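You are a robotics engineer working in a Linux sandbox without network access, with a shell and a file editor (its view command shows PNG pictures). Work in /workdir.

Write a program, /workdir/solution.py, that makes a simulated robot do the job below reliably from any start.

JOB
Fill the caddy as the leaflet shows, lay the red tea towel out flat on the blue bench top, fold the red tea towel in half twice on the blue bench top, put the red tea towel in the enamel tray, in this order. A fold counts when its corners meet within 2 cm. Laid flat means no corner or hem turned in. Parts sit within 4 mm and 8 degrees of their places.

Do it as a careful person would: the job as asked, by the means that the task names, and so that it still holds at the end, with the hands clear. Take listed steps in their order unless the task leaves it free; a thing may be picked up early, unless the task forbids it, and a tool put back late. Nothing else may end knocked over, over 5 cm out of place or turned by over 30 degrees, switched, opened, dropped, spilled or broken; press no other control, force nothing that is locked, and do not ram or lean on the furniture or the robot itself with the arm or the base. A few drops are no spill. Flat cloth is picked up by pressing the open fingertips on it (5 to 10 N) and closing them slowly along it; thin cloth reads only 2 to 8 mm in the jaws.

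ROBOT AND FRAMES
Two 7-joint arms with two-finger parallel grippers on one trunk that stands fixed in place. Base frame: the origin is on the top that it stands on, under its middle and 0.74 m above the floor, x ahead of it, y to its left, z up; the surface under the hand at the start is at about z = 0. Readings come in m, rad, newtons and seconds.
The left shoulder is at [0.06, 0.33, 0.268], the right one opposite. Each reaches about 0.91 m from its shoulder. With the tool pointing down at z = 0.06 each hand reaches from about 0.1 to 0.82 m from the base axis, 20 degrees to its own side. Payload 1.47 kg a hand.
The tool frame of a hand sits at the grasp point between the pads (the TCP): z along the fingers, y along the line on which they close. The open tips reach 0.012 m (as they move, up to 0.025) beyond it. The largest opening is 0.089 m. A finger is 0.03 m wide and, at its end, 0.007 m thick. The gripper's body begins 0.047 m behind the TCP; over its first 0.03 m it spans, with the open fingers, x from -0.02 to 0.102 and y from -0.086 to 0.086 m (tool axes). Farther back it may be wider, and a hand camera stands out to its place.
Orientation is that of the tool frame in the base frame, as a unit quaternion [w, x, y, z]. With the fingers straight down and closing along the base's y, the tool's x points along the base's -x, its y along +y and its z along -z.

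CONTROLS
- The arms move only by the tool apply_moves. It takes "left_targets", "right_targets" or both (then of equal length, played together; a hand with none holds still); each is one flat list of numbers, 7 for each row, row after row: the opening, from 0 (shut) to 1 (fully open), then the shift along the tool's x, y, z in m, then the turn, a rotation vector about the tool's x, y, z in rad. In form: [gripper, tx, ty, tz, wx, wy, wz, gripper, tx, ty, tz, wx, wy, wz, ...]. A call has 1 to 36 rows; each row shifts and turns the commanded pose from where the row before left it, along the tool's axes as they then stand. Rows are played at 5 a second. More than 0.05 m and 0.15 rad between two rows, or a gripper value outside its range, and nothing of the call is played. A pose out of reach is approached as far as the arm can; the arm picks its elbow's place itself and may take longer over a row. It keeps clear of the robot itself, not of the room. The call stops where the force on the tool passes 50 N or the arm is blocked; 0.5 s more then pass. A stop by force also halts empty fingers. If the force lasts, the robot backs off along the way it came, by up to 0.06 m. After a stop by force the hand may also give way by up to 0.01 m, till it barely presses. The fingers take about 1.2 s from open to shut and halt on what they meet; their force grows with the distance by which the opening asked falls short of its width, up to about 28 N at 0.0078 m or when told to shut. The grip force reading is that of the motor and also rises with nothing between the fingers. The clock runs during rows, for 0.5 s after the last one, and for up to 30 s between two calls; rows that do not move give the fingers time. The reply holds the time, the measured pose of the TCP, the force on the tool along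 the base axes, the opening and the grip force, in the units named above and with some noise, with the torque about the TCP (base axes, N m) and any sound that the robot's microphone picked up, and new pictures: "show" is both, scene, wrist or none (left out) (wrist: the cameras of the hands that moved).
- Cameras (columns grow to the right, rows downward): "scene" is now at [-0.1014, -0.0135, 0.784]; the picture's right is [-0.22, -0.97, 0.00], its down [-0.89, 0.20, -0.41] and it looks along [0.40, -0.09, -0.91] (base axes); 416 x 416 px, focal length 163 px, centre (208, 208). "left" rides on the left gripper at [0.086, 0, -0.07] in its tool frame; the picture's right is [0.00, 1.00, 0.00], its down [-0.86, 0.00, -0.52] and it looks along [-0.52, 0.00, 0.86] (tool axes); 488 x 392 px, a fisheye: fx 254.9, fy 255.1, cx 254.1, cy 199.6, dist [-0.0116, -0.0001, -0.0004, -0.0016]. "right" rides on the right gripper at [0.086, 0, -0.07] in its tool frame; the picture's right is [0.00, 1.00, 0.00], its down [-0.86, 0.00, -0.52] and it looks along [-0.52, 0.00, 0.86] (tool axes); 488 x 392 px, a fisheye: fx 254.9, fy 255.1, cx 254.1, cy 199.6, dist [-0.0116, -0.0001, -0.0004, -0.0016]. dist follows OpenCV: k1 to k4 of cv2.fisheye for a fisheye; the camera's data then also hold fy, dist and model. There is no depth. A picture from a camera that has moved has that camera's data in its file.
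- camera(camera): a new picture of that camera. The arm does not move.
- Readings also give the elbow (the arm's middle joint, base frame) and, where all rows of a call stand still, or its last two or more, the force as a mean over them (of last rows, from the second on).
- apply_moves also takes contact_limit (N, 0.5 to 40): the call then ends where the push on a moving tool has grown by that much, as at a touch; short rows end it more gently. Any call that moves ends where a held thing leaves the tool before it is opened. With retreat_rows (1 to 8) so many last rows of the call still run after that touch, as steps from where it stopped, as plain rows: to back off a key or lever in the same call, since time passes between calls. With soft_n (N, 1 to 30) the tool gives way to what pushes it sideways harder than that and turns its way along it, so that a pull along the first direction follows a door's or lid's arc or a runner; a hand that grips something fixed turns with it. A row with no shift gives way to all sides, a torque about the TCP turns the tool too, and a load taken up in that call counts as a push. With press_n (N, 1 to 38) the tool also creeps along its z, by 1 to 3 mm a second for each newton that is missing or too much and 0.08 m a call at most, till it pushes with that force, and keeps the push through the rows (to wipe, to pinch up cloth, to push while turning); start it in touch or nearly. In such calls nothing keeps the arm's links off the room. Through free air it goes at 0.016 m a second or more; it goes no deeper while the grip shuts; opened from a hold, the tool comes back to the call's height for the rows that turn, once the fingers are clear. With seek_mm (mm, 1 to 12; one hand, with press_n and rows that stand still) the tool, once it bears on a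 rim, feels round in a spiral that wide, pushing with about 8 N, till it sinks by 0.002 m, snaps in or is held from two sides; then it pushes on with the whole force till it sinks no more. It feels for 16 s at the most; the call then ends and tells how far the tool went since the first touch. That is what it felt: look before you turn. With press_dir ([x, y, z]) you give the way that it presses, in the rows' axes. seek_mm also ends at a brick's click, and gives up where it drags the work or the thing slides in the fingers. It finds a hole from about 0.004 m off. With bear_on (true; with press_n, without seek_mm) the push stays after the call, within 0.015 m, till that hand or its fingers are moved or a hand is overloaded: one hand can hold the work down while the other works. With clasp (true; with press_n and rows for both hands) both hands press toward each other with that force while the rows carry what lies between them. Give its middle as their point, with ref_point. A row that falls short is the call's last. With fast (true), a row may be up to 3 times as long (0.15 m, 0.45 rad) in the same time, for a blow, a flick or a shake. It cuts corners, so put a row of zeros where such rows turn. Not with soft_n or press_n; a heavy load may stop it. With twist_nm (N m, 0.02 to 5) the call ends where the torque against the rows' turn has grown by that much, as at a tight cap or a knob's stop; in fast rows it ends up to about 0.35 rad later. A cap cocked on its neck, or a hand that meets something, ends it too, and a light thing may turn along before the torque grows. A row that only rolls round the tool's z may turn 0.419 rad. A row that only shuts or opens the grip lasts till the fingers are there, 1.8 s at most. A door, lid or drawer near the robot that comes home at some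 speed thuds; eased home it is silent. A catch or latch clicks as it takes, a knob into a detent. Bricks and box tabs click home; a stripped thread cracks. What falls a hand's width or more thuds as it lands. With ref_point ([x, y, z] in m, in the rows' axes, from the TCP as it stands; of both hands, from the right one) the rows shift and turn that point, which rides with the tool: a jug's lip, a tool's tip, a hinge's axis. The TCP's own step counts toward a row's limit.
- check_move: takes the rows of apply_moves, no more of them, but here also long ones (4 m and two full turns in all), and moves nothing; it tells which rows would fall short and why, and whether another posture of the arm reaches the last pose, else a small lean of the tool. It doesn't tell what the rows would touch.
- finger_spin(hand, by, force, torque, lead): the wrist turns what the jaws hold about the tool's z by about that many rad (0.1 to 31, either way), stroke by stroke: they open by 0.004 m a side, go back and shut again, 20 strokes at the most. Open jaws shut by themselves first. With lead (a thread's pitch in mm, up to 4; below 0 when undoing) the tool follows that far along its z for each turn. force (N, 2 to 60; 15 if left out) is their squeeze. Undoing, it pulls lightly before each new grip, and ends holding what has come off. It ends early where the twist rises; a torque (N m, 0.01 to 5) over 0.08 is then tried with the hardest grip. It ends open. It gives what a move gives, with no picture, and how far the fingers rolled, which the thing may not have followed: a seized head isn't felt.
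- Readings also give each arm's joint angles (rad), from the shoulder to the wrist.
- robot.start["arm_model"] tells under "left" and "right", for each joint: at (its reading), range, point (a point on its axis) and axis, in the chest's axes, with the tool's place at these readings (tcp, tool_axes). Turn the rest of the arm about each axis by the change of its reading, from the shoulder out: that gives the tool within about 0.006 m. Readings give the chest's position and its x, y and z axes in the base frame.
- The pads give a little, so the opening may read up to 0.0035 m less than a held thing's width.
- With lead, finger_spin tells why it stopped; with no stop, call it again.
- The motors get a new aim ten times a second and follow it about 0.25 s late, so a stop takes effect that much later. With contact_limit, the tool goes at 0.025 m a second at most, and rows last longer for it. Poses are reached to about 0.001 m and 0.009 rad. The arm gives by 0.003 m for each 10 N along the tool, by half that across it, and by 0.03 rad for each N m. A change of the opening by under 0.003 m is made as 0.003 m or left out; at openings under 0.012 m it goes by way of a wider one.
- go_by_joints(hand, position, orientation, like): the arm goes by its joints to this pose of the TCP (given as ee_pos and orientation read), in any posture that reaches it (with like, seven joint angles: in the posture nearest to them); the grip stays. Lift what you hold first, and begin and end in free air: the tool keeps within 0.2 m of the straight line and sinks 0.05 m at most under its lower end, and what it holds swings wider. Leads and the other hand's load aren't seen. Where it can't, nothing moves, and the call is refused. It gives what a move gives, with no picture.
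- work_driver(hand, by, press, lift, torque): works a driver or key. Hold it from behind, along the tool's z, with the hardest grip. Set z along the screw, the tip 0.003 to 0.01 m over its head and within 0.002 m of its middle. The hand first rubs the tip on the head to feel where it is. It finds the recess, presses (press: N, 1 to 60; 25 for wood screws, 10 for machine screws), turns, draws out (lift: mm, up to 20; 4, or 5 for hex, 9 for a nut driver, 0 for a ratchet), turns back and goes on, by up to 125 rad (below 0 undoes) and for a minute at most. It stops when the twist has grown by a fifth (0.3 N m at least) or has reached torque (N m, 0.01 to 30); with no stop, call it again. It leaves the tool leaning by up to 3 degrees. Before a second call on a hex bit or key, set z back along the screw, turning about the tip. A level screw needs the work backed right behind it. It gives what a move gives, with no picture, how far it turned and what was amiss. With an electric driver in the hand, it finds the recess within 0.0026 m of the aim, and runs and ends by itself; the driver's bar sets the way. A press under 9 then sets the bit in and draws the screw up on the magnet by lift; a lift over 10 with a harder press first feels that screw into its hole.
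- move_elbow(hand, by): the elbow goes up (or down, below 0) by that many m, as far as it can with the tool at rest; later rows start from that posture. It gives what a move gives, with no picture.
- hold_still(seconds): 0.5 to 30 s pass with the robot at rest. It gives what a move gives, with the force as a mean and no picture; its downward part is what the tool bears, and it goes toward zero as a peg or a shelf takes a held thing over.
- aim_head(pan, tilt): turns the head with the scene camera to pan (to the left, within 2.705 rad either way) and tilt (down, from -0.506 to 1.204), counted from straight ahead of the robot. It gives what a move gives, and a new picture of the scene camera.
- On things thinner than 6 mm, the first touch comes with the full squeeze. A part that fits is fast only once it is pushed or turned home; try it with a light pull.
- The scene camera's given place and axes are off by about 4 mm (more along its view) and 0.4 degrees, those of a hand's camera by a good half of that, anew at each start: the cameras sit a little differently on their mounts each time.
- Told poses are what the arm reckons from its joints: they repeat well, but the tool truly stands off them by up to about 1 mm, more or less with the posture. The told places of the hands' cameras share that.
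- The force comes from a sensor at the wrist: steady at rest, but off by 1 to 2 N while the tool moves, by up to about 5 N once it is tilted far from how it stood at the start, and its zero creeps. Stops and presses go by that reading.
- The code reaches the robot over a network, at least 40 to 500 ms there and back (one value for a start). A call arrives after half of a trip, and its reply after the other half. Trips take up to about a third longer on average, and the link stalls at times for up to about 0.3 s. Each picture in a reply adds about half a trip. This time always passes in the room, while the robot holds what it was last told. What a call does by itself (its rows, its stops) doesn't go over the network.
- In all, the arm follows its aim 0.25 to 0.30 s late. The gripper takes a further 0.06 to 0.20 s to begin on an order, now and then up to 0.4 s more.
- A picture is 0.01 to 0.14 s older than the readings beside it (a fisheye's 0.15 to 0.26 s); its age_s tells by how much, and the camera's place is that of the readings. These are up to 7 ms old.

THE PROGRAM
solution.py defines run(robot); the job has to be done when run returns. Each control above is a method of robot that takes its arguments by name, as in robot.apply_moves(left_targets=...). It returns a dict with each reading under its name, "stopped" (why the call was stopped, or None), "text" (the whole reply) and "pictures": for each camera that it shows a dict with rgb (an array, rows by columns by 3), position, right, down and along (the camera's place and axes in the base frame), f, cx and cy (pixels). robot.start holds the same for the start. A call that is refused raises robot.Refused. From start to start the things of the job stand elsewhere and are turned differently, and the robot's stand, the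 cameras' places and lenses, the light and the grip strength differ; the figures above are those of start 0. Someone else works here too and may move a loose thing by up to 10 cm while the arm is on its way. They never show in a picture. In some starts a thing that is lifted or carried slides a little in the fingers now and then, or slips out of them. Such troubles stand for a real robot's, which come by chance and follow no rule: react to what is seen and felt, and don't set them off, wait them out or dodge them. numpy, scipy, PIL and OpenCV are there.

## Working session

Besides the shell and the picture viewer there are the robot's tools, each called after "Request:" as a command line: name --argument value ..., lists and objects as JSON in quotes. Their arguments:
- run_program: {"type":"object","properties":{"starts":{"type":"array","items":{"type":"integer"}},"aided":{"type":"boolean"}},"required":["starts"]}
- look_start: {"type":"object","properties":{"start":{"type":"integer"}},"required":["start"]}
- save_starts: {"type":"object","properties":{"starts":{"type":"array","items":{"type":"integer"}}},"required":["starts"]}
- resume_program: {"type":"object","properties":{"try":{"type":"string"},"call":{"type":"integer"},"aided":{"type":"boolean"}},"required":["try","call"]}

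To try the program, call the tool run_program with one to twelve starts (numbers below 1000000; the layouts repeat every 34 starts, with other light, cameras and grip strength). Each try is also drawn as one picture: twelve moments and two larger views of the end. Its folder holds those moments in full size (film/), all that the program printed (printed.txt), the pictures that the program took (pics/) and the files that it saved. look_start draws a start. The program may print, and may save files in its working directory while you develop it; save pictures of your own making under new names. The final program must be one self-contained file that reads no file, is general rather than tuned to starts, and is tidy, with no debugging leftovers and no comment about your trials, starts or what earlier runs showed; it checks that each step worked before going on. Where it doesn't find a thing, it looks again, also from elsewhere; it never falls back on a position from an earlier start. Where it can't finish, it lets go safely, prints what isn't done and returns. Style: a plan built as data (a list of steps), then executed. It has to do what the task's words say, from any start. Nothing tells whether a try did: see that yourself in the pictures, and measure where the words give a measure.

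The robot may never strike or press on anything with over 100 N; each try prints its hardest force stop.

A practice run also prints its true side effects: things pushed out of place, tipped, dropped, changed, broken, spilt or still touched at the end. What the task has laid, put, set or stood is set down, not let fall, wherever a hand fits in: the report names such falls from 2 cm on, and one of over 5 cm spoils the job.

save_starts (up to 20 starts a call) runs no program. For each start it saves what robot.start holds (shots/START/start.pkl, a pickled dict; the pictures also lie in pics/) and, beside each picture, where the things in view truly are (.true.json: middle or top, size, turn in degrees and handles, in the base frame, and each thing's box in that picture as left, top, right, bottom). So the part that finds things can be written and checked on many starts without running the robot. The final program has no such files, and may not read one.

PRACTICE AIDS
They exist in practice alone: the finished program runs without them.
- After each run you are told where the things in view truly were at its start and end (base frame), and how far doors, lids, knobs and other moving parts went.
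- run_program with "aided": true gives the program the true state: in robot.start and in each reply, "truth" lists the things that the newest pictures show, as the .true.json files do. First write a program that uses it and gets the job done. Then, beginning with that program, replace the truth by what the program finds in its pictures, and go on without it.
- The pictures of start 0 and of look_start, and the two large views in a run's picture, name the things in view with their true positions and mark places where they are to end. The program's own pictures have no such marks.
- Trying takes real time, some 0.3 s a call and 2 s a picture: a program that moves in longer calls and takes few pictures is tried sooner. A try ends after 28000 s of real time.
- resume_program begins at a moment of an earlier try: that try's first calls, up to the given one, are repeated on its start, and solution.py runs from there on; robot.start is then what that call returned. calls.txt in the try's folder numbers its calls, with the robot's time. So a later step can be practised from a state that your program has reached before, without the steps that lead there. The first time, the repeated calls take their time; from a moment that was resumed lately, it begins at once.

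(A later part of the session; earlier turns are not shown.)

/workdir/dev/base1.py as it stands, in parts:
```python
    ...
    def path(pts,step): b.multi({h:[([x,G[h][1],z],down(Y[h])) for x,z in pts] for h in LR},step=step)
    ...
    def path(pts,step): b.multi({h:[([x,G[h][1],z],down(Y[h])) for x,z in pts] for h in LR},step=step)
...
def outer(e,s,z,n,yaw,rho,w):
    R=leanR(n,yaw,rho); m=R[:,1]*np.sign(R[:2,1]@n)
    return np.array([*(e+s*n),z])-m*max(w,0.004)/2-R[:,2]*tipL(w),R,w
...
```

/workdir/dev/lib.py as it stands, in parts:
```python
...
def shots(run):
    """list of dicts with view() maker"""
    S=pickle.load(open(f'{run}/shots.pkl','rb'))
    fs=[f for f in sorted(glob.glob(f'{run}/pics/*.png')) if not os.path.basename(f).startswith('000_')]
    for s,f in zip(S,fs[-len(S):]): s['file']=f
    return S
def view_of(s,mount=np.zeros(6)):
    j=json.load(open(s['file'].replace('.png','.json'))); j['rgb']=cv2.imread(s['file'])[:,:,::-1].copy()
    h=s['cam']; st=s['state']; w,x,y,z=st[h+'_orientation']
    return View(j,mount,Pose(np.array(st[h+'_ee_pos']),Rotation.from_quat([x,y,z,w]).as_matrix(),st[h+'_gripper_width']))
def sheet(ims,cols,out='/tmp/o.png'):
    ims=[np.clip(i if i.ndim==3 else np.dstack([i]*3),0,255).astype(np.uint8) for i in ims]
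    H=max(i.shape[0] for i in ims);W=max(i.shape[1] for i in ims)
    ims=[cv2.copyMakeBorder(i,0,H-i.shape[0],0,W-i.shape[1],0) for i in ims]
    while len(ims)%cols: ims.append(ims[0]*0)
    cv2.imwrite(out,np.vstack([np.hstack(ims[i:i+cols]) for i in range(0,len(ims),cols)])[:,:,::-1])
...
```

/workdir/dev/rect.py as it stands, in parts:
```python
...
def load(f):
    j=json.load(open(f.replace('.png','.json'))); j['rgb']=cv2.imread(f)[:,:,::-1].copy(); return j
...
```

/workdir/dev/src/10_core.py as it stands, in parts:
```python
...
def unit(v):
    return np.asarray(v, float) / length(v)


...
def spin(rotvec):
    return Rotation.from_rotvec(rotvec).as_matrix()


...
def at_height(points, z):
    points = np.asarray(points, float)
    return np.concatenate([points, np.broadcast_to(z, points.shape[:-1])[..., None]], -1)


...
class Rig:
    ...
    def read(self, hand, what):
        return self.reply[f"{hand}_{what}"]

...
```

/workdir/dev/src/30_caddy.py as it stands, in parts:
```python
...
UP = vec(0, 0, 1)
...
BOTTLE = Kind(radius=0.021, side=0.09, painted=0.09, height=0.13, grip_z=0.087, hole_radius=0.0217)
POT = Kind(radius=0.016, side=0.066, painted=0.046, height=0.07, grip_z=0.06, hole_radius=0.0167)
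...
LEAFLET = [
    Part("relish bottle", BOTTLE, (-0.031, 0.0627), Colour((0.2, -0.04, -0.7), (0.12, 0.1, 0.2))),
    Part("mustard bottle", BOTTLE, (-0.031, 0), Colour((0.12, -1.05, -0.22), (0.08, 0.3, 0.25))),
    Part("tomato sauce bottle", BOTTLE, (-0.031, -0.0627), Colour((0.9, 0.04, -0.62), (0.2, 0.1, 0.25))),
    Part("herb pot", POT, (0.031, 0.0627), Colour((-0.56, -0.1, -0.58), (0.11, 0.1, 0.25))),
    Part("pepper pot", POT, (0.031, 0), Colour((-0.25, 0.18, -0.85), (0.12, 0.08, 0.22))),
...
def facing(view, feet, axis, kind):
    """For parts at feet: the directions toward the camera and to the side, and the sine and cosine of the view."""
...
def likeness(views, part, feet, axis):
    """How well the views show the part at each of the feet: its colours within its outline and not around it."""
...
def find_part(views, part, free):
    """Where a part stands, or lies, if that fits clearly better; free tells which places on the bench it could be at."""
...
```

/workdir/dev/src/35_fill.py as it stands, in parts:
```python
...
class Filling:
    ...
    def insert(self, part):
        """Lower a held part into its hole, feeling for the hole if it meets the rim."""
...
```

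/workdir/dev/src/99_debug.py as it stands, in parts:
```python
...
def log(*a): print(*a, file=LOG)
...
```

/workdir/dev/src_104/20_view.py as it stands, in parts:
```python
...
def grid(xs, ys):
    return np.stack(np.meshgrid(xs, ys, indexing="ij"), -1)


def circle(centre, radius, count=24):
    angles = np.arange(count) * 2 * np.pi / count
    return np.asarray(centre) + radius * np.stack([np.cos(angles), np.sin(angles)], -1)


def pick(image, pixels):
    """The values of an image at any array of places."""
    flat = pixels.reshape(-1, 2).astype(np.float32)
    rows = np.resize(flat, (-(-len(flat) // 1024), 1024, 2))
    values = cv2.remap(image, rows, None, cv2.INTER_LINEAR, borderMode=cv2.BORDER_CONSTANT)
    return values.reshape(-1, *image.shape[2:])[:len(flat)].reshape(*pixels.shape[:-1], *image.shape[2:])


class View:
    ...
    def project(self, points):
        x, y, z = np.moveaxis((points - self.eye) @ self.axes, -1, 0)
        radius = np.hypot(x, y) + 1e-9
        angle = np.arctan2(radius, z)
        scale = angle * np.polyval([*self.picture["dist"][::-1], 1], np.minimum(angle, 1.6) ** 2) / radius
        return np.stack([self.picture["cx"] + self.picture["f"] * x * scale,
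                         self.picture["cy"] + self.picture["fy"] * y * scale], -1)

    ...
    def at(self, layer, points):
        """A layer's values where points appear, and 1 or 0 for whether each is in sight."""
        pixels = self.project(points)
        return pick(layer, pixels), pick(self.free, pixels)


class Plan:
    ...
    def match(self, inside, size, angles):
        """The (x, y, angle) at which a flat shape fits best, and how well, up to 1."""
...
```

```bash
cd /workdir && for s in 449 451; do echo == $s; grep -v '^  #' runs/114_start$s/log.txt | grep -v 'FOUND\|^    \|File' | cut -c1-170 | head -70; done; python3 dev/sum.py 114 | cut -c1-220
```

```text
== 449
STEP take the left hand out of the way call 0
STEP put the relish bottle in the caddy call 1
pose [ 0.3182 -0.5472  0.087 ] yaw -90 lean -0
STILL 0.55 0.70 err [-0.8 -0.2  0. ] tilt 0
OVER [0.1 0.3]
  >> stopped in row 6 (right hand): the force on the tool changed by as much as was asked; the commanded pose now lies on the row's line, as far along as the tool got
DEPTH 0.0076 4
SEATED 0.86 err [0.7 1.1 0. ] tilt 0
STEP put the mustard bottle in the caddy call 29
STILL 0.72 0.78 err [-0.8  0.6  0. ] tilt 0
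TOPPLED mustard bottle [-0.7071  0.7071 -0.    ]
pose [ 0.2508 -0.6086  0.027 ] yaw 134 lean -0 to [ 0.29  -0.57   0.027] yaw -46
STILL 0.85 0.85 err [ 1.8 -1.3  0. ] tilt 90
  >> stopped in row 6 (right hand): the force on the tool changed by as much as was asked; the commanded pose now lies on the row's line, as far along as the tool got
pose [ 0.2959 -0.5722  0.027 ] yaw -46 lean -0 to [ 0.23  -0.63   0.027] yaw -60
STILL 0.92 0.92 err [ 1.7 -0.7  0. ] tilt 90
  >> stopped in row 6 (right hand): the force on the tool changed by as much as was asked; the commanded pose now lies on the row's line, as far along as the tool got
pose [ 0.226  -0.614   0.0312] yaw 103 lean 25 to [ 0.2802 -0.5386  0.0824] yaw -116
STILL 0.76 0.76 err [-6.8 14.6  0. ] tilt 90
  >> stopped in row 15 (right hand): the force on the tool changed by as much as was asked; the commanded pose now lies on the row's line, as far along as the tool got
pose [ 0.3502 -0.8064  0.06  ] yaw 0 lean -0 to [ 0.26 -0.54  0.06] yaw -46
STILL 0.63 0.64 err [0.2 0.6 0. ] tilt 0
  >> stopped in row 6 (right hand): the force on the tool changed by as much as was asked; the commanded pose now lies on the row's line, as far along as the tool got
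pose [ 0.2834 -0.7121  0.0312] yaw -46 lean 25 to [ 0.3953 -0.796   0.0824] yaw 16
STILL 0.45 0.48 err [ 20.5 -16.3   0. ] tilt 90
  >> stopped in row 4 (right hand): the force on the tool changed by as much as was asked; the commanded pose now lies on the row's line, as far along as the tool got
TROUBLE something is in the way of the mustard bottle
pose [ 0.2844 -0.7122  0.0312] yaw -46 lean 25 to [ 0.3953 -0.796   0.0824] yaw 16
STILL 0.47 0.48 err [ 21.5 -16.4   0. ] tilt 90
  >> stopped in row 4 (right hand): the force on the tool changed by as much as was asked; the commanded pose now lies on the row's line, as far along as the tool got
TROUBLE something is in the way of the mustard bottle
pose [ 0.2812 -0.7095  0.027 ] yaw -35 lean 5 to [ 0.3512 -0.5041  0.08  ] yaw -102
STILL 0.65 0.72 err [ 21.8 -15.9   0. ] tilt 90
  >> stopped in row 4 (right hand): the force on the tool changed by as much as was asked; the commanded pose now lies on the row's line, as far along as the tool got
TROUBLE something is in the way of the mustard bottle
pose [ 0.2799 -0.7088  0.027 ] yaw -34 lean 5 to [ 0.3512 -0.5041  0.08  ] yaw -102
STILL 0.68 0.72 err [ 20.4 -15.4   0. ] tilt 90
  >> stopped in row 4 (right hand): the force on the tool changed by as much as was asked; the commanded pose now lies on the row's line, as far along as the tool got
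TROUBLE something is in the way of the mustard bottle
FAILED Traceback (most recent call last):
<run_path>.Failed: something is in the way of the mustard bottle

== 451
STEP take the left hand out of the way call 0
STEP put the relish bottle in the caddy call 1
STILL 0.73 0.76 err [-3.7 -0.3  0. ] tilt 0
TOPPLED relish bottle [-0.5    0.866 -0.   ]
pose [ 0.2674 -0.5476  0.06  ] yaw 30 lean -0 to [ 0.38 -0.48  0.06] yaw -25
STILL 0.36 0.46 err [-4.6 -0.6  0. ] tilt 0
  >> stopped in row 6 (right hand): the force on the tool changed by as much as was asked; the commanded pose now lies on the row's line, as far along as the tool got
pose [ 0.2272 -0.5638  0.027 ] yaw 109 lean 5 to [ 0.4571 -0.5055  0.0783] yaw -95
STILL 0.76 0.80 err [-4.  -0.7  0. ] tilt 90
  >> stopped in row 8 (right hand): the held thing left the tool; the commanded pose is now the measured one
TROUBLE stopped in row 8 (right hand): the held thing left the tool; the commanded pose is now the measured one
TROUBLE there is no room for the hand at the relish bottle
TROUBLE there is no room for the hand at the relish bottle
TROUBLE there is no room for the hand at the relish bottle
TROUBLE there is no room for the hand at the relish bottle
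TROUBLE there is no room for the hand at the relish bottle
TROUBLE there is no room for the hand at the relish bottle
FAILED Traceback (most recent call last):
<run_path>.NoRoom: there is no room for the hand at the relish bottle

419 | flat 1.0/0.011 n2 | short [-2 0] | f1 [6 1 3] [6 2 2] | out 02,01 | f2 13 | end 12 top 0.035 rim ['-0.0170'] g 0.004
438 | flat 1.0/0.012 n1 | short [-2 1] | f1 [2 -4 2] [3 -1 2] | out 00,00 | f2 6 | end 6 top 0.038 rim ['-0.0215'] g 0.0043 | TROUBLE the pepper pot is not where it was | TROUBLE the pepper pot is not where it was
442 | flat 1.0/0.005 n1 | short [-1 -0] | f1 [4 3 2] [-3 4 1] | out 02,06,00 | f2 8 | end 6 top 0.031 rim ['-0.0182'] g 0.0041
443 | flat 1.0/0.005 n2 | short [-2 0] | f1 [5 3 1] [1 0 2] | out -03,05,-01 | f2 10 | end 10 top 0.035 rim ['-0.0226'] g 0.004
444 | flat 1.0/0.006 n2 | short [-1 1] | f1 [5 0 2] [2 0 2] | out -04,-00 | f2 8 | end 6 top 0.031 rim ['-0.0133'] g 0.004
445 | flat 1.0/0.003 n3 | short [-1 0] | f1 [5 2 1] [0 2 2] | out -04,05,01 | f2 7 | end 6 top 0.027 rim ['-0.0139'] g 0.004
446 | flat 1.0/0.01 n2 | short [0 0] | f1 [3 5 2] [-2 1 1] | out -00,01 | f2 11 | end 10 top 0.034 rim ['-0.0178'] g 0.0041
447 | flat 1.0/0.009 n1 | short [0 -2] | f1 [-4 -1 2] [0 2 2] | out 01,04,-00 | f2 11 | end 13 top 0.035 rim ['-0.0138'] g 0.0044
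448 | flat 0.99/0.008 n2 | short [-1 -1] | f1 [5 3 2] [-1 4 2] | out 01,07,01 | f2 8 | end 7 top 0.03 rim ['-0.0189'] g 0.0041
449 | short | out | TROUBLE something is in the way of the mustard bottle | TROUBLE something is in the way of the mustard bottle | TROUBLE something is in the way of the mustard bottle | TROUBLE something is in the way 
450 | flat 0.99/0.008 n1 | short [-1 0] | f1 [2 2 2] [-1 0 2] | out -00,01 | f2 6 | end 5 top 0.038 rim ['-0.0179'] g 0.0041 | TROUBLE a pose is out of the right arm's reach
451 | short | out | TROUBLE stopped in row 8 (right hand): the held thing left the tool; t | TROUBLE there is no room for the hand at the relish bottle | TROUBLE there is no room for the hand at the relish bottle | TROUB
```

```bash
cd /workdir && grep 'FOUND mustard\|^pose\|STILL\|pic' runs/114_start449/log.txt | cut -c1-150 | sed -n 10,75p; grep 'FOUND' runs/114_start451/log.txt | tail -6 | cut -c1-150
python3 - <<'E'
import glob,re
n=0;slips=0;top=0;L=[]
for f in sorted(glob.glob('runs/*/log.txt')):
    t=open(f).read()
    if 'TOPPLED' in t or 'SEATED' not in t: continue
    n+=1
    s=len(re.findall(r'TROUBLE stopped in row \d+ \(right hand\): the held thing left',t))
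    slips+=s
    if re.search(r'tilt (9\d|8\d)',t): top+=1; L.append(f)
print(n,slips,top,L)
E
```

```text
  #18 pic 6 right
STILL 0.55 0.70 err [-0.8 -0.2  0. ] tilt 0
  #23 pic 7 right
  #29 pic 8 right
  #32 pic 9 right
  #34 pic 10 right
  #36 pic 11 right
FOUND mustard bottle [ 0.2544 -0.6198  0.    ] [0. 0. 1.] 0.66 err [-0.6  0.2  0. ] tilt 0
  #39 pic 12 right
  #41 pic 13 right
  #43 pic 14 right
FOUND mustard bottle [ 0.2542 -0.6194  0.    ] [0. 0. 1.] 0.66 err [-0.8  0.6  0. ] tilt 0
  #46 pic 15 right
STILL 0.72 0.78 err [-0.8  0.6  0. ] tilt 0
  #56 pic 16 right
  #58 pic 17 right
  #60 pic 18 right
FOUND mustard bottle [ 0.2885 -0.6491  0.021 ] [-0.6889  0.7249  0.    ] 0.78 err [ 8.7 -9.   0. ] tilt 90
  #63 pic 19 right
  #65 pic 20 right
  #67 pic 21 right
FOUND mustard bottle [ 0.2822 -0.6408  0.021 ] [-0.6981  0.716   0.    ] 0.82 err [ 1.8 -1.3  0. ] tilt 90
pose [ 0.2508 -0.6086  0.027 ] yaw 134 lean -0 to [ 0.29  -0.57   0.027] yaw -46
  #70 pic 22 right
STILL 0.85 0.85 err [ 1.8 -1.3  0. ] tilt 90
  #82 pic 23 right
  #84 pic 24 right
  #86 pic 25 right
FOUND mustard bottle [ 0.2643 -0.5391  0.021 ] [ 0.6826 -0.7308  0.    ] 0.90 err [ 0.6 -0.6  0. ] tilt 90
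  #89 pic 26 right
  #91 pic 27 right
  #93 pic 28 right
FOUND mustard bottle [ 0.2649 -0.5396  0.021 ] [ 0.6892 -0.7246  0.    ] 0.90 err [ 1.7 -0.7  0. ] tilt 90
pose [ 0.2959 -0.5722  0.027 ] yaw -46 lean -0 to [ 0.23  -0.63   0.027] yaw -60
  #96 pic 29 right
STILL 0.92 0.92 err [ 1.7 -0.7  0. ] tilt 90
  #108 pic 30 right
  #110 pic 31 right
  #112 pic 32 right
FOUND mustard bottle [ 0.2617 -0.6897  0.021 ] [-0.4178  0.9085  0.    ] 0.77 err [-6.5 15.4  0. ] tilt 90
  #115 pic 33 right
  #117 pic 34 right
  #119 pic 35 right
FOUND mustard bottle [ 0.262  -0.6901  0.021 ] [-0.4271  0.9042  0.    ] 0.79 err [-6.8 14.6  0. ] tilt 90
pose [ 0.226  -0.614   0.0312] yaw 103 lean 25 to [ 0.2802 -0.5386  0.0824] yaw -116
  #122 pic 36 right
STILL 0.76 0.76 err [-6.8 14.6  0. ] tilt 90
  #134 pic 37 right
  #136 pic 38 right
  #138 pic 39 right
FOUND mustard bottle [ 0.3028 -0.7264  0.021 ] [-0.8103  0.586   0.    ] 0.49 err [ 3.1 -3.3  0. ] tilt 90
  #141 pic 40 right
  #143 pic 41 right
  #145 pic 42 right
FOUND mustard bottle [ 0.2142 -0.6644  0.021 ] [ 0.8367 -0.5477  0.    ] 0.56 err [ 21.6 -15.    0. ] tilt 90
pose [ 0.3502 -0.8064  0.06  ] yaw 0 lean -0 to [ 0.26 -0.54  0.06] yaw -46
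  #148 pic 43 right
STILL 0.63 0.64 err [0.2 0.6 0. ] tilt 0
  #160 pic 44 right
  #162 pic 45 right
  #164 pic 46 right
FOUND mustard bottle [ 0.2482 -0.6897  0.    ] [0. 0. 1.] 0.43 err [ 1.2 -4.7 44. ] tilt 90
  #167 pic 47 right
  #169 pic 48 right
  #171 pic 49 right
FOUND mustard bottle [ 0.2138 -0.6647  0.021 ] [ 0.8264 -0.563   0.    ] 0.52 err [ 20.5 -16.3   0. ] tilt 90
FOUND relish bottle [ 0.194  -0.5984  0.021 ] [-0.1557  0.9878  0.    ] 0.75 err [-9.1 18.8  0. ] tilt 90
FOUND mustard bottle [ 0.2969 -0.8427  0.    ] [0. 0. 1.] 0.87 err [-4.1 -1.7  0. ] tilt 0
FOUND tomato sauce bottle [ 0.2384 -0.7637  0.    ] [0. 0. 1.] 0.87 err [-2.6  0.3  0. ] tilt 0
FOUND herb pot [ 0.3094 -0.4822  0.    ] [0. 0. 1.] 0.85 err [-3.6  0.8  0. ] tilt 0
FOUND pepper pot [ 0.3813 -0.4836  0.    ] [0. 0. 1.] 0.67 err [-2.7  0.4  0. ] tilt 0
FOUND salt pot [ 0.4654 -0.5663  0.    ] [0. 0. 1.] 0.75 err [-3.6 -0.3  0. ] tilt 0
157 38 13 ['runs/063_start1/log.txt', 'runs/071_start6/log.txt', 'runs/074_start16/log.txt', 'runs/074_start6/log.txt', 'runs/078_start43/log.txt', 'runs/088_start41/log.txt', 'runs/089_start221/log.txt', 'runs/089_start57/log.txt', 'runs/090_start322/log.txt', 'runs/094_start1026/log.txt', 'runs/104_start310/log.txt', 'runs/104_start314/log.txt', 'runs/104_start333/log.txt']
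```

```bash
cd /workdir && ls runs/114_start449/pics | head -50 | tr '\n' ' '; cat dev/lib.py; ls dev; ls runs/114_start451/pics | tail -8
```

```text
000_left.json 000_left.png 000_right.json 000_right.png 000_scene.json 000_scene.png 005_right.json 005_right.png 007_right.json 007_right.png 010_right.json 010_right.png 014_right.json 014_right.png 017_right.json 017_right.png 019_right.json 019_right.png 023_right.json 023_right.png 029_right.json 029_right.png 037_right.json 037_right.png 040_right.json 040_right.png 043_right.json 043_right.png 045_right.json 045_right.png 049_right.json 049_right.png 051_right.json 051_right.png 054_right.json 054_right.png 058_right.json 058_right.png 070_right.json 070_right.png 072_right.json 072_right.png 074_right.json 074_right.png 078_right.json 078_right.png 080_right.json 080_right.png 082_right.json 082_right.png import glob,pickle,os,sys
_src=''.join(open(f).read() for f in sorted(glob.glob('/workdir/dev/src/[1-8]*.py')))
exec(compile(_src,'solution_src','exec'))
np.set_printoptions(precision=4, suppress=True, linewidth=200)
def start_of(l): return pickle.load(open(f'/workdir/shots/{l}/start.pkl','rb'))
TR=pickle.load(open('/workdir/dev/truth.pkl','rb'))
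import json
def shots(run):
    """list of dicts with view() maker"""
    S=pickle.load(open(f'{run}/shots.pkl','rb'))
    fs=[f for f in sorted(glob.glob(f'{run}/pics/*.png')) if not os.path.basename(f).startswith('000_')]
    for s,f in zip(S,fs[-len(S):]): s['file']=f
    return S
def view_of(s,mount=np.zeros(6)):
    j=json.load(open(s['file'].replace('.png','.json'))); j['rgb']=cv2.imread(s['file'])[:,:,::-1].copy()
    h=s['cam']; st=s['state']; w,x,y,z=st[h+'_orientation']
    return View(j,mount,Pose(np.array(st[h+'_ee_pos']),Rotation.from_quat([x,y,z,w]).as_matrix(),st[h+'_gripper_width']))
def sheet(ims,cols,out='/tmp/o.png'):
    ims=[np.clip(i if i.ndim==3 else np.dstack([i]*3),0,255).astype(np.uint8) for i in ims]
    H=max(i.shape[0] for i in ims);W=max(i.shape[1] for i in ims)
    ims=[cv2.copyMakeBorder(i,0,H-i.shape[0],0,W-i.shape[1],0) for i in ims]
    while len(ims)%cols: ims.append(ims[0]*0)
    cv2.imwrite(out,np.vstack([np.hstack(ims[i:i+cols]) for i in range(0,len(ims),cols)])[:,:,::-1])
def log(*a): pass
def error(*a): pass
TAG=['']
def note(*a): pass
base0.py
base1.py
build.sh
crop.py
cv.py
e2.py
ed.py
ends.py
evc.py
evs.py
exp_fold1.py
exp_fold1b.py
f1.py
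f2.py
f3.py
f4.py
f5.py
f6.py
f7.py
f8.py
f9.py
final.py
final_v1.py
g1.py
g2.py
kin.py
known.py
lay.png
lib.py
m.py
m_left0.png
m_left1.png
m_left2.png
m_right0.png
m_right1.png
m_right2.png
m_scene0.png
m_scene1.png
m_scene2.png
mk.sh
mock.py
mockfill.py
mont.py
mounts.pkl
moved.py
old_45_fold.py
pv.py
rect.py
seq.py
show.sh
space.py
src
src_088
src_092
src_104
src_pinch
sum.py
surv.py
t1.py
t2.py
t3.py
t4.py
tab.py
tab.txt
tab2.py
tagpics.py
tipeval.py
tipeval2.py
tl.sh
truth.pkl
v.png
v2.png
x.sh
184_right.json
184_right.png
187_right.json
187_right.png
190_right.json
190_right.png
192_right.json
192_right.png
```

```bash
cd /workdir && cat > /tmp/v.py <<'E'
import sys; sys.path.insert(0,'/workdir/dev')
from lib import *
S=shots('runs/114_start449'); T=shots('runs/114_start451')
ims=[cv2.imread(s['file'])[:330,:,::-1] for s in [S[i] for i in (30,33,35,46,47,49)]+T[-6:-3]]
sheet(ims,3)
print(S[35]['truth']['mustard bottle']); print(T[-1]['truth']['relish bottle'])
E
python3 /tmp/v.py
```

```text
{'name': 'mustard bottle', 'centre': [0.241, -0.646, 0.021], 'size': [0.042, 0.042, 0.13], 'yaw': 30.0, 'tilt': 90, 'foot_top_z': [-0.008, 0.049]}
{'name': 'relish bottle', 'centre': [0.193, -0.553, 0.021], 'size': [0.042, 0.042, 0.13], 'yaw': -167.0, 'tilt': 90, 'foot_top_z': [-0.004, 0.045]}
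```

View /tmp/o.png

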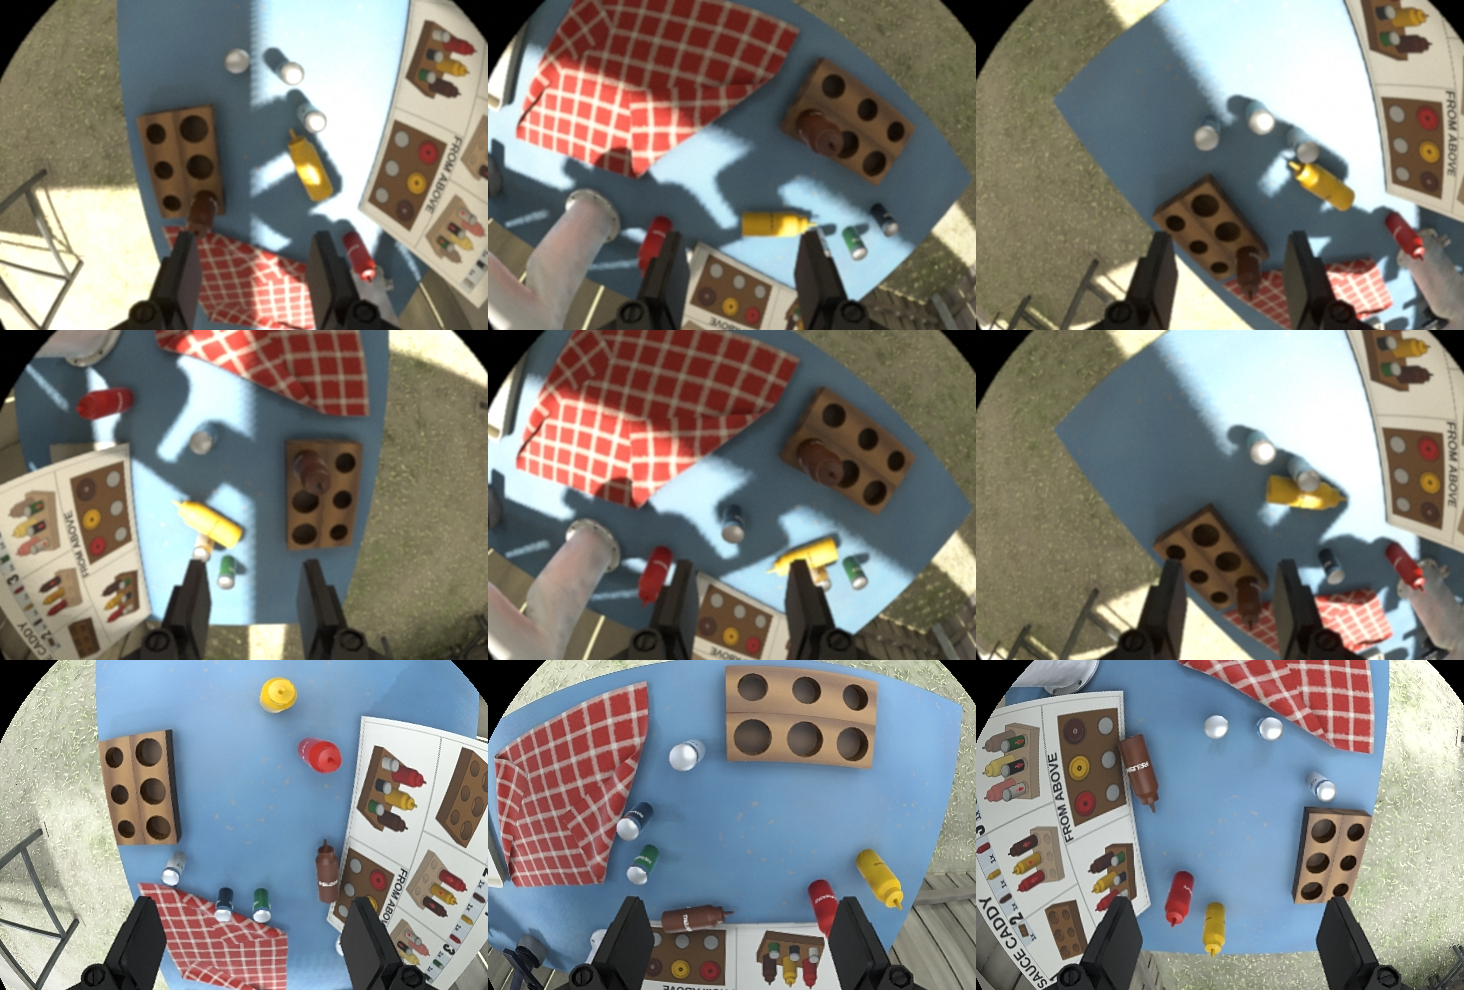

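```bash
cd /workdir && cat > dev/lying.py <<'E'
# collect the surveys in which a part lies, with its true foot and axis
import sys,re; sys.path.insert(0,'/workdir/dev')
from lib import *
cases=[]
for f in sorted(glob.glob('/workdir/runs/*/log.txt')):
    run=os.path.dirname(f)
    if int(os.path.basename(run)[:3])<88: continue
    t=open(f).read()
    if not re.search(r'FOUND.*tilt (9\d|8\d)',t): continue
    try: S=shots(run)
    except Exception as e: continue
    pics=[]; prev=None; seen=set()
    for l in t.split('\n'):
        m=re.match(r'  #\d+ pic (\d+)',l)
        if m: pics.append(int(m[1]))
        m=re.match(r'FOUND (.*?) \[.*tilt (9\d|8\d)',l)
        if not m: continue
        part=[p for p in LEAFLET if p.name==m[1]][0]; k=pics[-1]; s=S[k]
        if 'file' not in s or s.get('mount') is None: continue
        second=abs(s['state']['right_ee_pos'][1]+0.8)<0.01
        if not second or abs(S[k-3]['state']['right_ee_pos'][1]+0.56)>0.01: continue
        tr=s['truth'][part.name]; c=np.array(tr['centre'])
        key=(part.name,*np.round(c,2))
        if c[2]>0.025 or key in seen: continue
        seen.add(key)
        views=[view_of(S[i],s['mount']) for i in range(k-5,k+1)]
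        axes=at_height(circle((0,0),1,120),0)
        sc=[likeness(views,part,(c-a*part.kind.height/2)[None],a)[0] for a in axes]
        a=axes[np.argmax(sc)]
        cases.append(dict(run=run,k=k,name=part.name,foot=c-a*part.kind.height/2,axis=a,truth=s['truth'],S=S[k-5:k+1],mount=s['mount']))
        print(os.path.basename(run),k,part.name,c,a[:2],'%.2f rev %.2f'%(max(sc),sc[(np.argmax(sc)+60)%120]),flush=True)
pickle.dump(cases,open('/workdir/dev/lying.pkl','wb'))
E
OMP_NUM_THREADS=1 python3 dev/lying.py | awk '{print}' | cut -c1-120
```

```text
088_start41 23 tomato sauce bottle [ 0.319 -0.518  0.021] [0.6691 0.7431] 0.87 rev 0.53
089_start221 18 herb pot [ 0.294 -0.648  0.016] [-0.454  0.891] 0.75 rev 0.08
089_start57 12 mustard bottle [ 0.257 -0.831  0.021] [-0.2588 -0.9659] 0.86 rev 0.58
090_start322 24 salt pot [ 0.356 -0.344  0.017] [0.7771 0.6293] 0.94 rev 0.86
094_start1026 24 pepper pot [ 0.353 -0.756  0.016] [-0.0523 -0.9986] 0.63 rev 0.10
104_start310 26 herb pot [ 0.314 -0.847  0.016] [-0. -1.] 0.74 rev 0.06
104_start314 28 salt pot [ 0.324 -0.406  0.016] [-0.0523  0.9986] 0.94 rev 0.89
113_start413 35 salt pot [ 0.307 -0.464  0.016] [-0.4067  0.9135] 0.97 rev 0.88
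113_start414 18 tomato sauce bottle [ 0.326 -0.564  0.021] [ 0.0523 -0.9986] 0.86 rev 0.50
113_start414 32 tomato sauce bottle [ 0.301 -0.38   0.021] [-0. -1.] 0.82 rev 0.62
113_start415 9 relish bottle [ 0.299 -0.529  0.021] [-0.6691  0.7431] 0.89 rev 0.43
113_start419 21 herb pot [ 0.403 -0.561  0.016] [0.5446 0.8387] 0.68 rev 0.08
113_start419 28 herb pot [ 0.319 -0.57   0.016] [ 0.7431 -0.6691] 0.71 rev 0.09
113_start422 18 tomato sauce bottle [ 0.306 -0.564  0.021] [0.866 0.5  ] 0.95 rev 0.47
113_start426 21 herb pot [ 0.369 -0.757  0.016] [-0.7071  0.7071] 0.67 rev 0.09
113_start428 21 mustard bottle [ 0.298 -0.803  0.021] [-1.  0.] 0.97 rev 0.71
113_start431 24 pepper pot [ 0.317 -0.711  0.016] [ 0.2079 -0.9781] 0.67 rev 0.18
113_start435 27 salt pot [ 0.349 -0.602  0.016] [0.8387 0.5446] 0.94 rev 0.90
113_start438 24 pepper pot [ 0.365 -0.631  0.016] [-0.2588 -0.9659] 0.59 rev 0.26
113_start441 27 salt pot [ 0.337 -0.687  0.016] [-0.0523 -0.9986] 0.92 rev 0.89
114_start419 21 herb pot [ 0.405 -0.562  0.016] [0.5   0.866] 0.67 rev 0.08
114_start419 28 herb pot [ 0.321 -0.57   0.016] [ 0.7071 -0.7071] 0.71 rev 0.09
114_start438 27 pepper pot [ 0.361 -0.629  0.016] [-0.309  -0.9511] 0.59 rev 0.27
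114_start442 24 pepper pot [ 0.343 -0.563  0.016] [-0.9336 -0.3584] 0.58 rev 0.34
114_start443 24 pepper pot [ 0.315 -0.487  0.016] [ 0.2079 -0.9781] 0.57 rev 0.10
114_start444 15 mustard bottle [ 0.278 -0.828  0.021] [-0.9781  0.2079] 0.82 rev 0.62
114_start448 9 relish bottle [ 0.376 -0.388  0.021] [0.7071 0.7071] 0.84 rev 0.46
114_start449 21 mustard bottle [ 0.235 -0.593  0.021] [-0.7071  0.7071] 0.75 rev 0.51
114_start449 28 mustard bottle [ 0.308 -0.586  0.021] [ 0.7071 -0.7071] 0.90 rev 0.69
114_start449 35 mustard bottle [ 0.241 -0.646  0.021] [ 0.5   -0.866] 0.71 rev 0.64
114_start449 42 mustard bottle [ 0.247 -0.685  0.021] [-0.809   0.5878] 0.54 rev 0.30
114_start450 15 mustard bottle [ 0.492 -0.801  0.021] [-0.2588 -0.9659] 0.91 rev 0.69
114_start450 40 salt pot [ 0.327 -0.369  0.016] [0. 1.] 0.93 rev 0.88
114_start451 9 relish bottle [ 0.239 -0.576  0.021] [-0.5    0.866] 0.77 rev 0.57
114_start451 23 relish bottle [ 0.193 -0.553  0.021] [ 0.2079 -0.9781] 0.75 rev 0.40
```

```bash
cd /workdir && cat > dev/lying2.py <<'E'
import sys,re; sys.path.insert(0,'/workdir/dev')
from lib import *
cases=pickle.load(open('/workdir/dev/lying.pkl','rb'))
only=sys.argv[1] if len(sys.argv)>1 else ''
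near=at_height(grid(*[np.arange(-0.045,0.0451,0.003)]*2).reshape(-1,2),0)
for c in cases:
    if only not in c['name']: continue
    part=[p for p in LEAFLET if p.name==c['name']][0]; views=[view_of(s,c['mount']) for s in c['S']]
    mid=c['foot']+c['axis']*part.kind.side/2; out=[]
    for sign in (1,-1):
        best=(-1,)
        for t in (-0.1,0,0.1):
            a=sign*spin(t*UP)@c['axis']; sc=likeness(views,part,mid-a*part.kind.side/2+near,a)
            best=max(best,(sc.max(),1000*near[sc.argmax()]@c['axis']))
        out+=best
    f=find_part(views,part,lambda p:np.linalg.norm(p-mid[:2],axis=1)<0.13)
    print('%-13s %-8s right %.2f (%3.0f) rev %.2f (%3.0f) margin %5.2f | dot %5.2f err %s score %.2f'%(os.path.basename(c['run']),c['name'][:8],*out,out[0]-out[2],f.axis@c['axis'],np.round(1000*(f.foot-c['foot']))[:2],f.score),flush=True)
E
OMP_NUM_THREADS=1 python3 dev/lying2.py bottle
cat > /tmp/v.py <<'E'
import sys; sys.path.insert(0,'/workdir/dev')
from lib import *
cases=pickle.load(open('/workdir/dev/lying.pkl','rb')); ims=[]
for c in cases:
    if 'bottle' not in c['name'] and 'salt' not in c['name']: continue
    views=[view_of(s,c['mount']) for s in c['S']]; mid=c['foot']+0.05*c['axis']
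    v=min(views,key=lambda v:abs(unit(v.eye-mid)@c['axis'])+(1-v.at(v.free,mid[None]+np.outer([-0.05,0,0.08],c['axis']))[1].min())*5)
    side=unit(np.cross(c['axis'],v.eye-mid))
    g=grid(np.arange(-0.035,0.0351,0.0006),np.arange(-0.03,0.16,0.0006))
    im=pick(v.rgb,v.project(c['foot']+g[...,:1]*side+g[...,1:]*c['axis']))
    for z in (0,0.09,0.13): im[:8,int((z+0.03)/0.0006)]=(0,255,0)
    ims.append(im)
sheet(ims,4)
E
python3 /tmp/v.py
```

```text
088_start41   tomato s right 0.87 (  2) rev 0.80 ( 25) margin  0.07 | dot  1.00 err [ 2. -1.] score 0.87
089_start57   mustard  right 0.89 ( -6) rev 0.81 ( 19) margin  0.08 | dot  1.00 err [-3.  3.] score 0.89
113_start414  tomato s right 0.86 ( -0) rev 0.80 ( 21) margin  0.07 | dot  1.00 err [0. 2.] score 0.86
113_start414  tomato s right 0.82 ( -0) rev 0.79 ( 24) margin  0.03 | dot  1.00 err [-2.  1.] score 0.83
113_start415  relish b right 0.89 (  0) rev 0.80 ( 21) margin  0.09 | dot  1.00 err [ 3. -0.] score 0.88
113_start422  tomato s right 0.95 (  0) rev 0.86 ( 22) margin  0.09 | dot  1.00 err [-1. -0.] score 0.95
113_start428  mustard  right 0.97 ( -0) rev 0.88 ( 27) margin  0.09 | dot  1.00 err [-2. -0.] score 0.97
114_start444  mustard  right 0.85 ( -6) rev 0.84 ( 22) margin  0.01 | dot -1.00 err [-104.   24.] score 0.84
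114_start448  relish b right 0.86 (  2) rev 0.80 ( 23) margin  0.07 | dot  1.00 err [ 0. -1.] score 0.86
114_start449  mustard  right 0.82 (-13) rev 0.62 ( 25) margin  0.20 | dot  1.00 err [ 1. -2.] score 0.82
114_start449  mustard  right 0.90 (  2) rev 0.82 ( 32) margin  0.07 | dot  1.00 err [3. 0.] score 0.90
114_start449  mustard  right 0.74 (  1) rev 0.79 ( 24) margin -0.04 | dot -1.00 err [  53. -100.] score 0.79
114_start449  mustard  right 0.56 (  2) rev 0.55 ( 19) margin  0.01 | dot -1.00 err [-85.  59.] score 0.56
114_start450  mustard  right 0.93 (  4) rev 0.85 ( 28) margin  0.08 | dot  1.00 err [-2. -1.] score 0.94
114_start451  relish b right 0.87 (  2) rev 0.82 ( 23) margin  0.06 | dot  1.00 err [-3.  0.] score 0.88
114_start451  relish b right 0.77 ( -1) rev 0.73 ( 30) margin  0.04 | dot  1.00 err [-6. -2.] score 0.75
```

View /tmp/o.png

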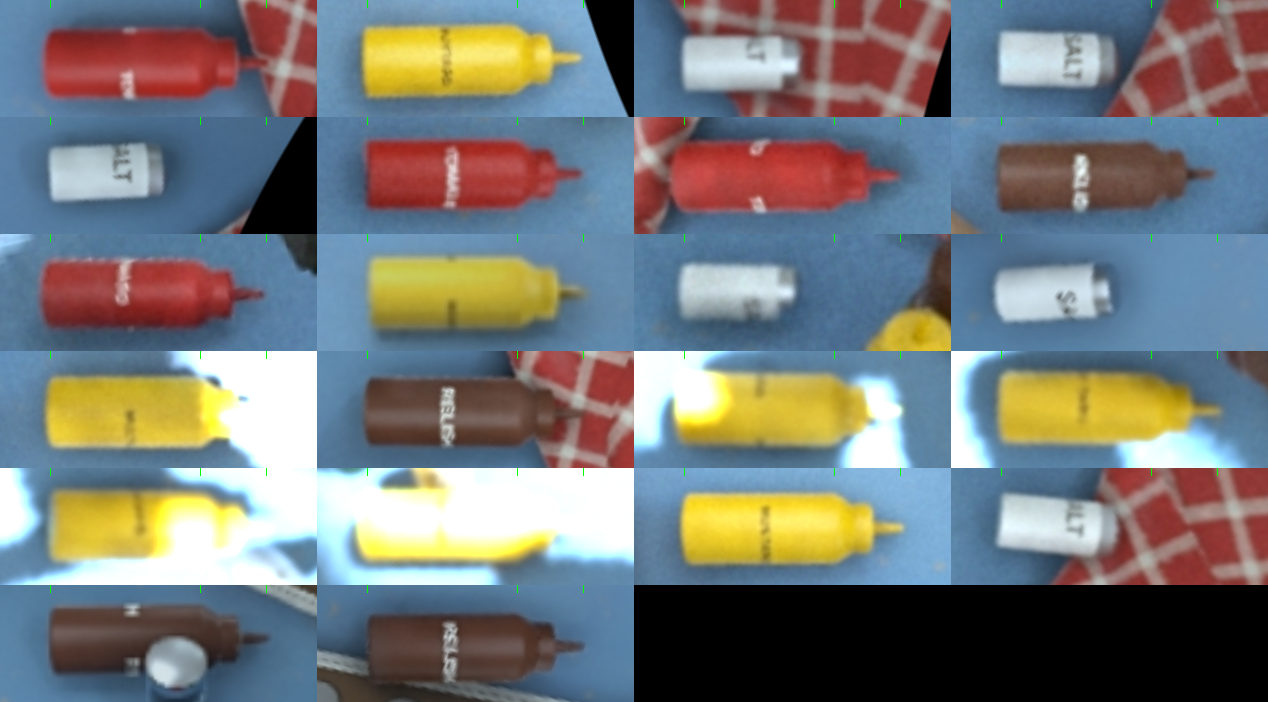

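```bash
cd /workdir && OMP_NUM_THREADS=1 python3 dev/lying2.py pot; cat > /tmp/e.py <<'E'
import sys; sys.path.insert(0,'/workdir/dev')
from lib import *
cases=pickle.load(open('/workdir/dev/lying.pkl','rb'))
for c in cases:
    if 'bottle' not in c['name'] and 'salt' not in c['name']: continue
    part=[p for p in LEAFLET if p.name==c['name']][0]; views=[view_of(s,c['mount']) for s in c['S']]; kind=part.kind
    foot,axis=c['foot'],c['axis']
    L=0.112 if kind is BOTTLE else 0.07
    res=[]
    for shift in (-0.004,0,0.004):
        tot=np.zeros(2); w=0; per=[]
        for v in views:
            front,side,sine,cos=facing(v,foot,axis,kind)
            def band(zs):
                g=grid(np.array([-0.86,-0.6,0.6,0.86] if kind is BOTTLE else [-0.8,-0.4,0,0.4,0.8])*kind.radius,zs)
                P=foot+g[...,:1]*side+(g[...,1:]+shift)*axis+np.sqrt(kind.radius**2-g[...,:1]**2)*front*(kind is POT)
                return v.at(v.tone,P)
            body,s0=band(np.linspace(0.25,0.7,7)*L); ref=np.median(body,1,keepdims=True)
            a,s1=band(np.linspace(0.004,0.012,3)); b,s2=band(L-np.linspace(0.004,0.012,3))
            d=[np.minimum(np.linalg.norm((x-ref)*[1,1,1 if kind is POT else 0.3],axis=-1),0.5).mean() for x in (a,b)]
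            wt=min(s1.min(),s2.min(),s0.min())*sine**4; tot+=wt*np.array(d); w+=wt
        res.append(tot/w)
    print('%-13s %-8s'%(os.path.basename(c['run']),c['name'][:8]),np.round(res,2).tolist())
E
python3 /tmp/e.py
```

```text
089_start221  herb pot right 0.75 (  0) rev 0.09 ( -3) margin  0.67 | dot  1.00 err [-3. -3.] score 0.75
090_start322  salt pot right 0.94 (  0) rev 0.86 (  2) margin  0.08 | dot  1.00 err [ 0. -3.] score 0.93
094_start1026 pepper p right 0.64 ( -0) rev 0.16 ( 15) margin  0.48 | dot  1.00 err [ 0. -1.] score 0.66
104_start310  herb pot right 0.81 (  3) rev 0.07 ( -9) margin  0.74 | dot  1.00 err [-1.  2.] score 0.81
104_start314  salt pot right 0.96 ( -3) rev 0.93 ( -0) margin  0.03 | dot  1.00 err [ 1. -3.] score 0.96
113_start413  salt pot right 0.97 (  0) rev 0.94 ( -3) margin  0.03 | dot  1.00 err [-0. -1.] score 0.98
113_start419  herb pot right 0.75 (  3) rev 0.12 ( -8) margin  0.62 | dot  1.00 err [2. 0.] score 0.76
113_start419  herb pot right 0.71 (  0) rev 0.13 ( -8) margin  0.58 | dot  1.00 err [ 1. -0.] score 0.71
113_start426  herb pot right 0.79 (  4) rev 0.12 ( -8) margin  0.67 | dot  1.00 err [-2.  0.] score 0.80
113_start431  pepper p right 0.68 ( -1) rev 0.35 ( 11) margin  0.33 | dot  1.00 err [-4. -3.] score 0.69
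113_start435  salt pot right 0.97 ( -3) rev 0.94 (  0) margin  0.03 | dot -1.00 err [57. 36.] score 0.94
113_start438  pepper p right 0.62 ( -6) rev 0.33 (  7) margin  0.29 | dot  1.00 err [-1.  0.] score 0.62
113_start441  salt pot right 0.92 ( -0) rev 0.90 (  3) margin  0.02 | dot  1.00 err [-2. -0.] score 0.92
114_start419  herb pot right 0.72 (  3) rev 0.11 ( -9) margin  0.61 | dot  1.00 err [0. 1.] score 0.73
114_start419  herb pot right 0.71 ( -0) rev 0.13 ( -8) margin  0.59 | dot  1.00 err [0. 0.] score 0.73
114_start438  pepper p right 0.62 ( -3) rev 0.31 (  7) margin  0.31 | dot  1.00 err [-0.  0.] score 0.63
114_start442  pepper p right 0.61 ( -1) rev 0.36 (  6) margin  0.25 | dot  1.00 err [ 2. -2.] score 0.60
114_start443  pepper p right 0.58 ( -1) rev 0.29 ( 34) margin  0.29 | dot  1.00 err [-3. -1.] score 0.59
114_start450  salt pot right 0.93 (  0) rev 0.92 (  0) margin  0.01 | dot -0.99 err [ 4. 66.] score 0.92
088_start41   tomato s [[0.1, 0.41], [0.06, 0.42], [0.06, 0.44]]
089_start57   mustard  [[0.23, 0.47], [0.19, 0.49], [0.18, 0.5]]
090_start322  salt pot [[0.14, 0.13], [0.04, 0.25], [0.04, 0.37]]
104_start314  salt pot [[0.05, 0.28], [0.04, 0.41], [0.06, 0.46]]
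113_start413  salt pot [[0.12, 0.2], [0.05, 0.33], [0.05, 0.42]]
113_start414  tomato s [[0.15, 0.38], [0.1, 0.42], [0.09, 0.45]]
113_start414  tomato s [[0.06, 0.34], [0.07, 0.39], [0.08, 0.44]]
113_start415  relish b [[0.13, 0.33], [0.11, 0.38], [0.09, 0.42]]
113_start422  tomato s [[0.11, 0.39], [0.07, 0.43], [0.07, 0.47]]
113_start428  mustard  [[0.27, 0.39], [0.12, 0.45], [0.06, 0.48]]
113_start435  salt pot [[0.1, 0.17], [0.04, 0.29], [0.03, 0.4]]
113_start441  salt pot [[0.19, 0.19], [0.06, 0.3], [0.07, 0.39]]
114_start444  mustard  [[0.21, 0.45], [0.09, 0.48], [0.1, 0.49]]
114_start448  relish b [[0.17, 0.18], [0.07, 0.19], [0.05, 0.22]]
114_start449  mustard  [[0.29, 0.46], [0.26, 0.48], [0.27, 0.49]]
114_start449  mustard  [[0.27, 0.37], [0.17, 0.42], [0.14, 0.46]]
114_start449  mustard  [[0.22, 0.43], [0.17, 0.46], [0.13, 0.48]]
114_start449  mustard  [[0.25, 0.36], [0.25, 0.38], [0.26, 0.4]]
114_start450  mustard  [[0.25, 0.38], [0.14, 0.45], [0.09, 0.49]]
114_start450  salt pot [[0.08, 0.23], [0.07, 0.34], [0.09, 0.38]]
114_start451  relish b [[0.16, 0.21], [0.11, 0.25], [0.09, 0.3]]
114_start451  relish b [[0.14, 0.27], [0.07, 0.34], [0.05, 0.38]]
```

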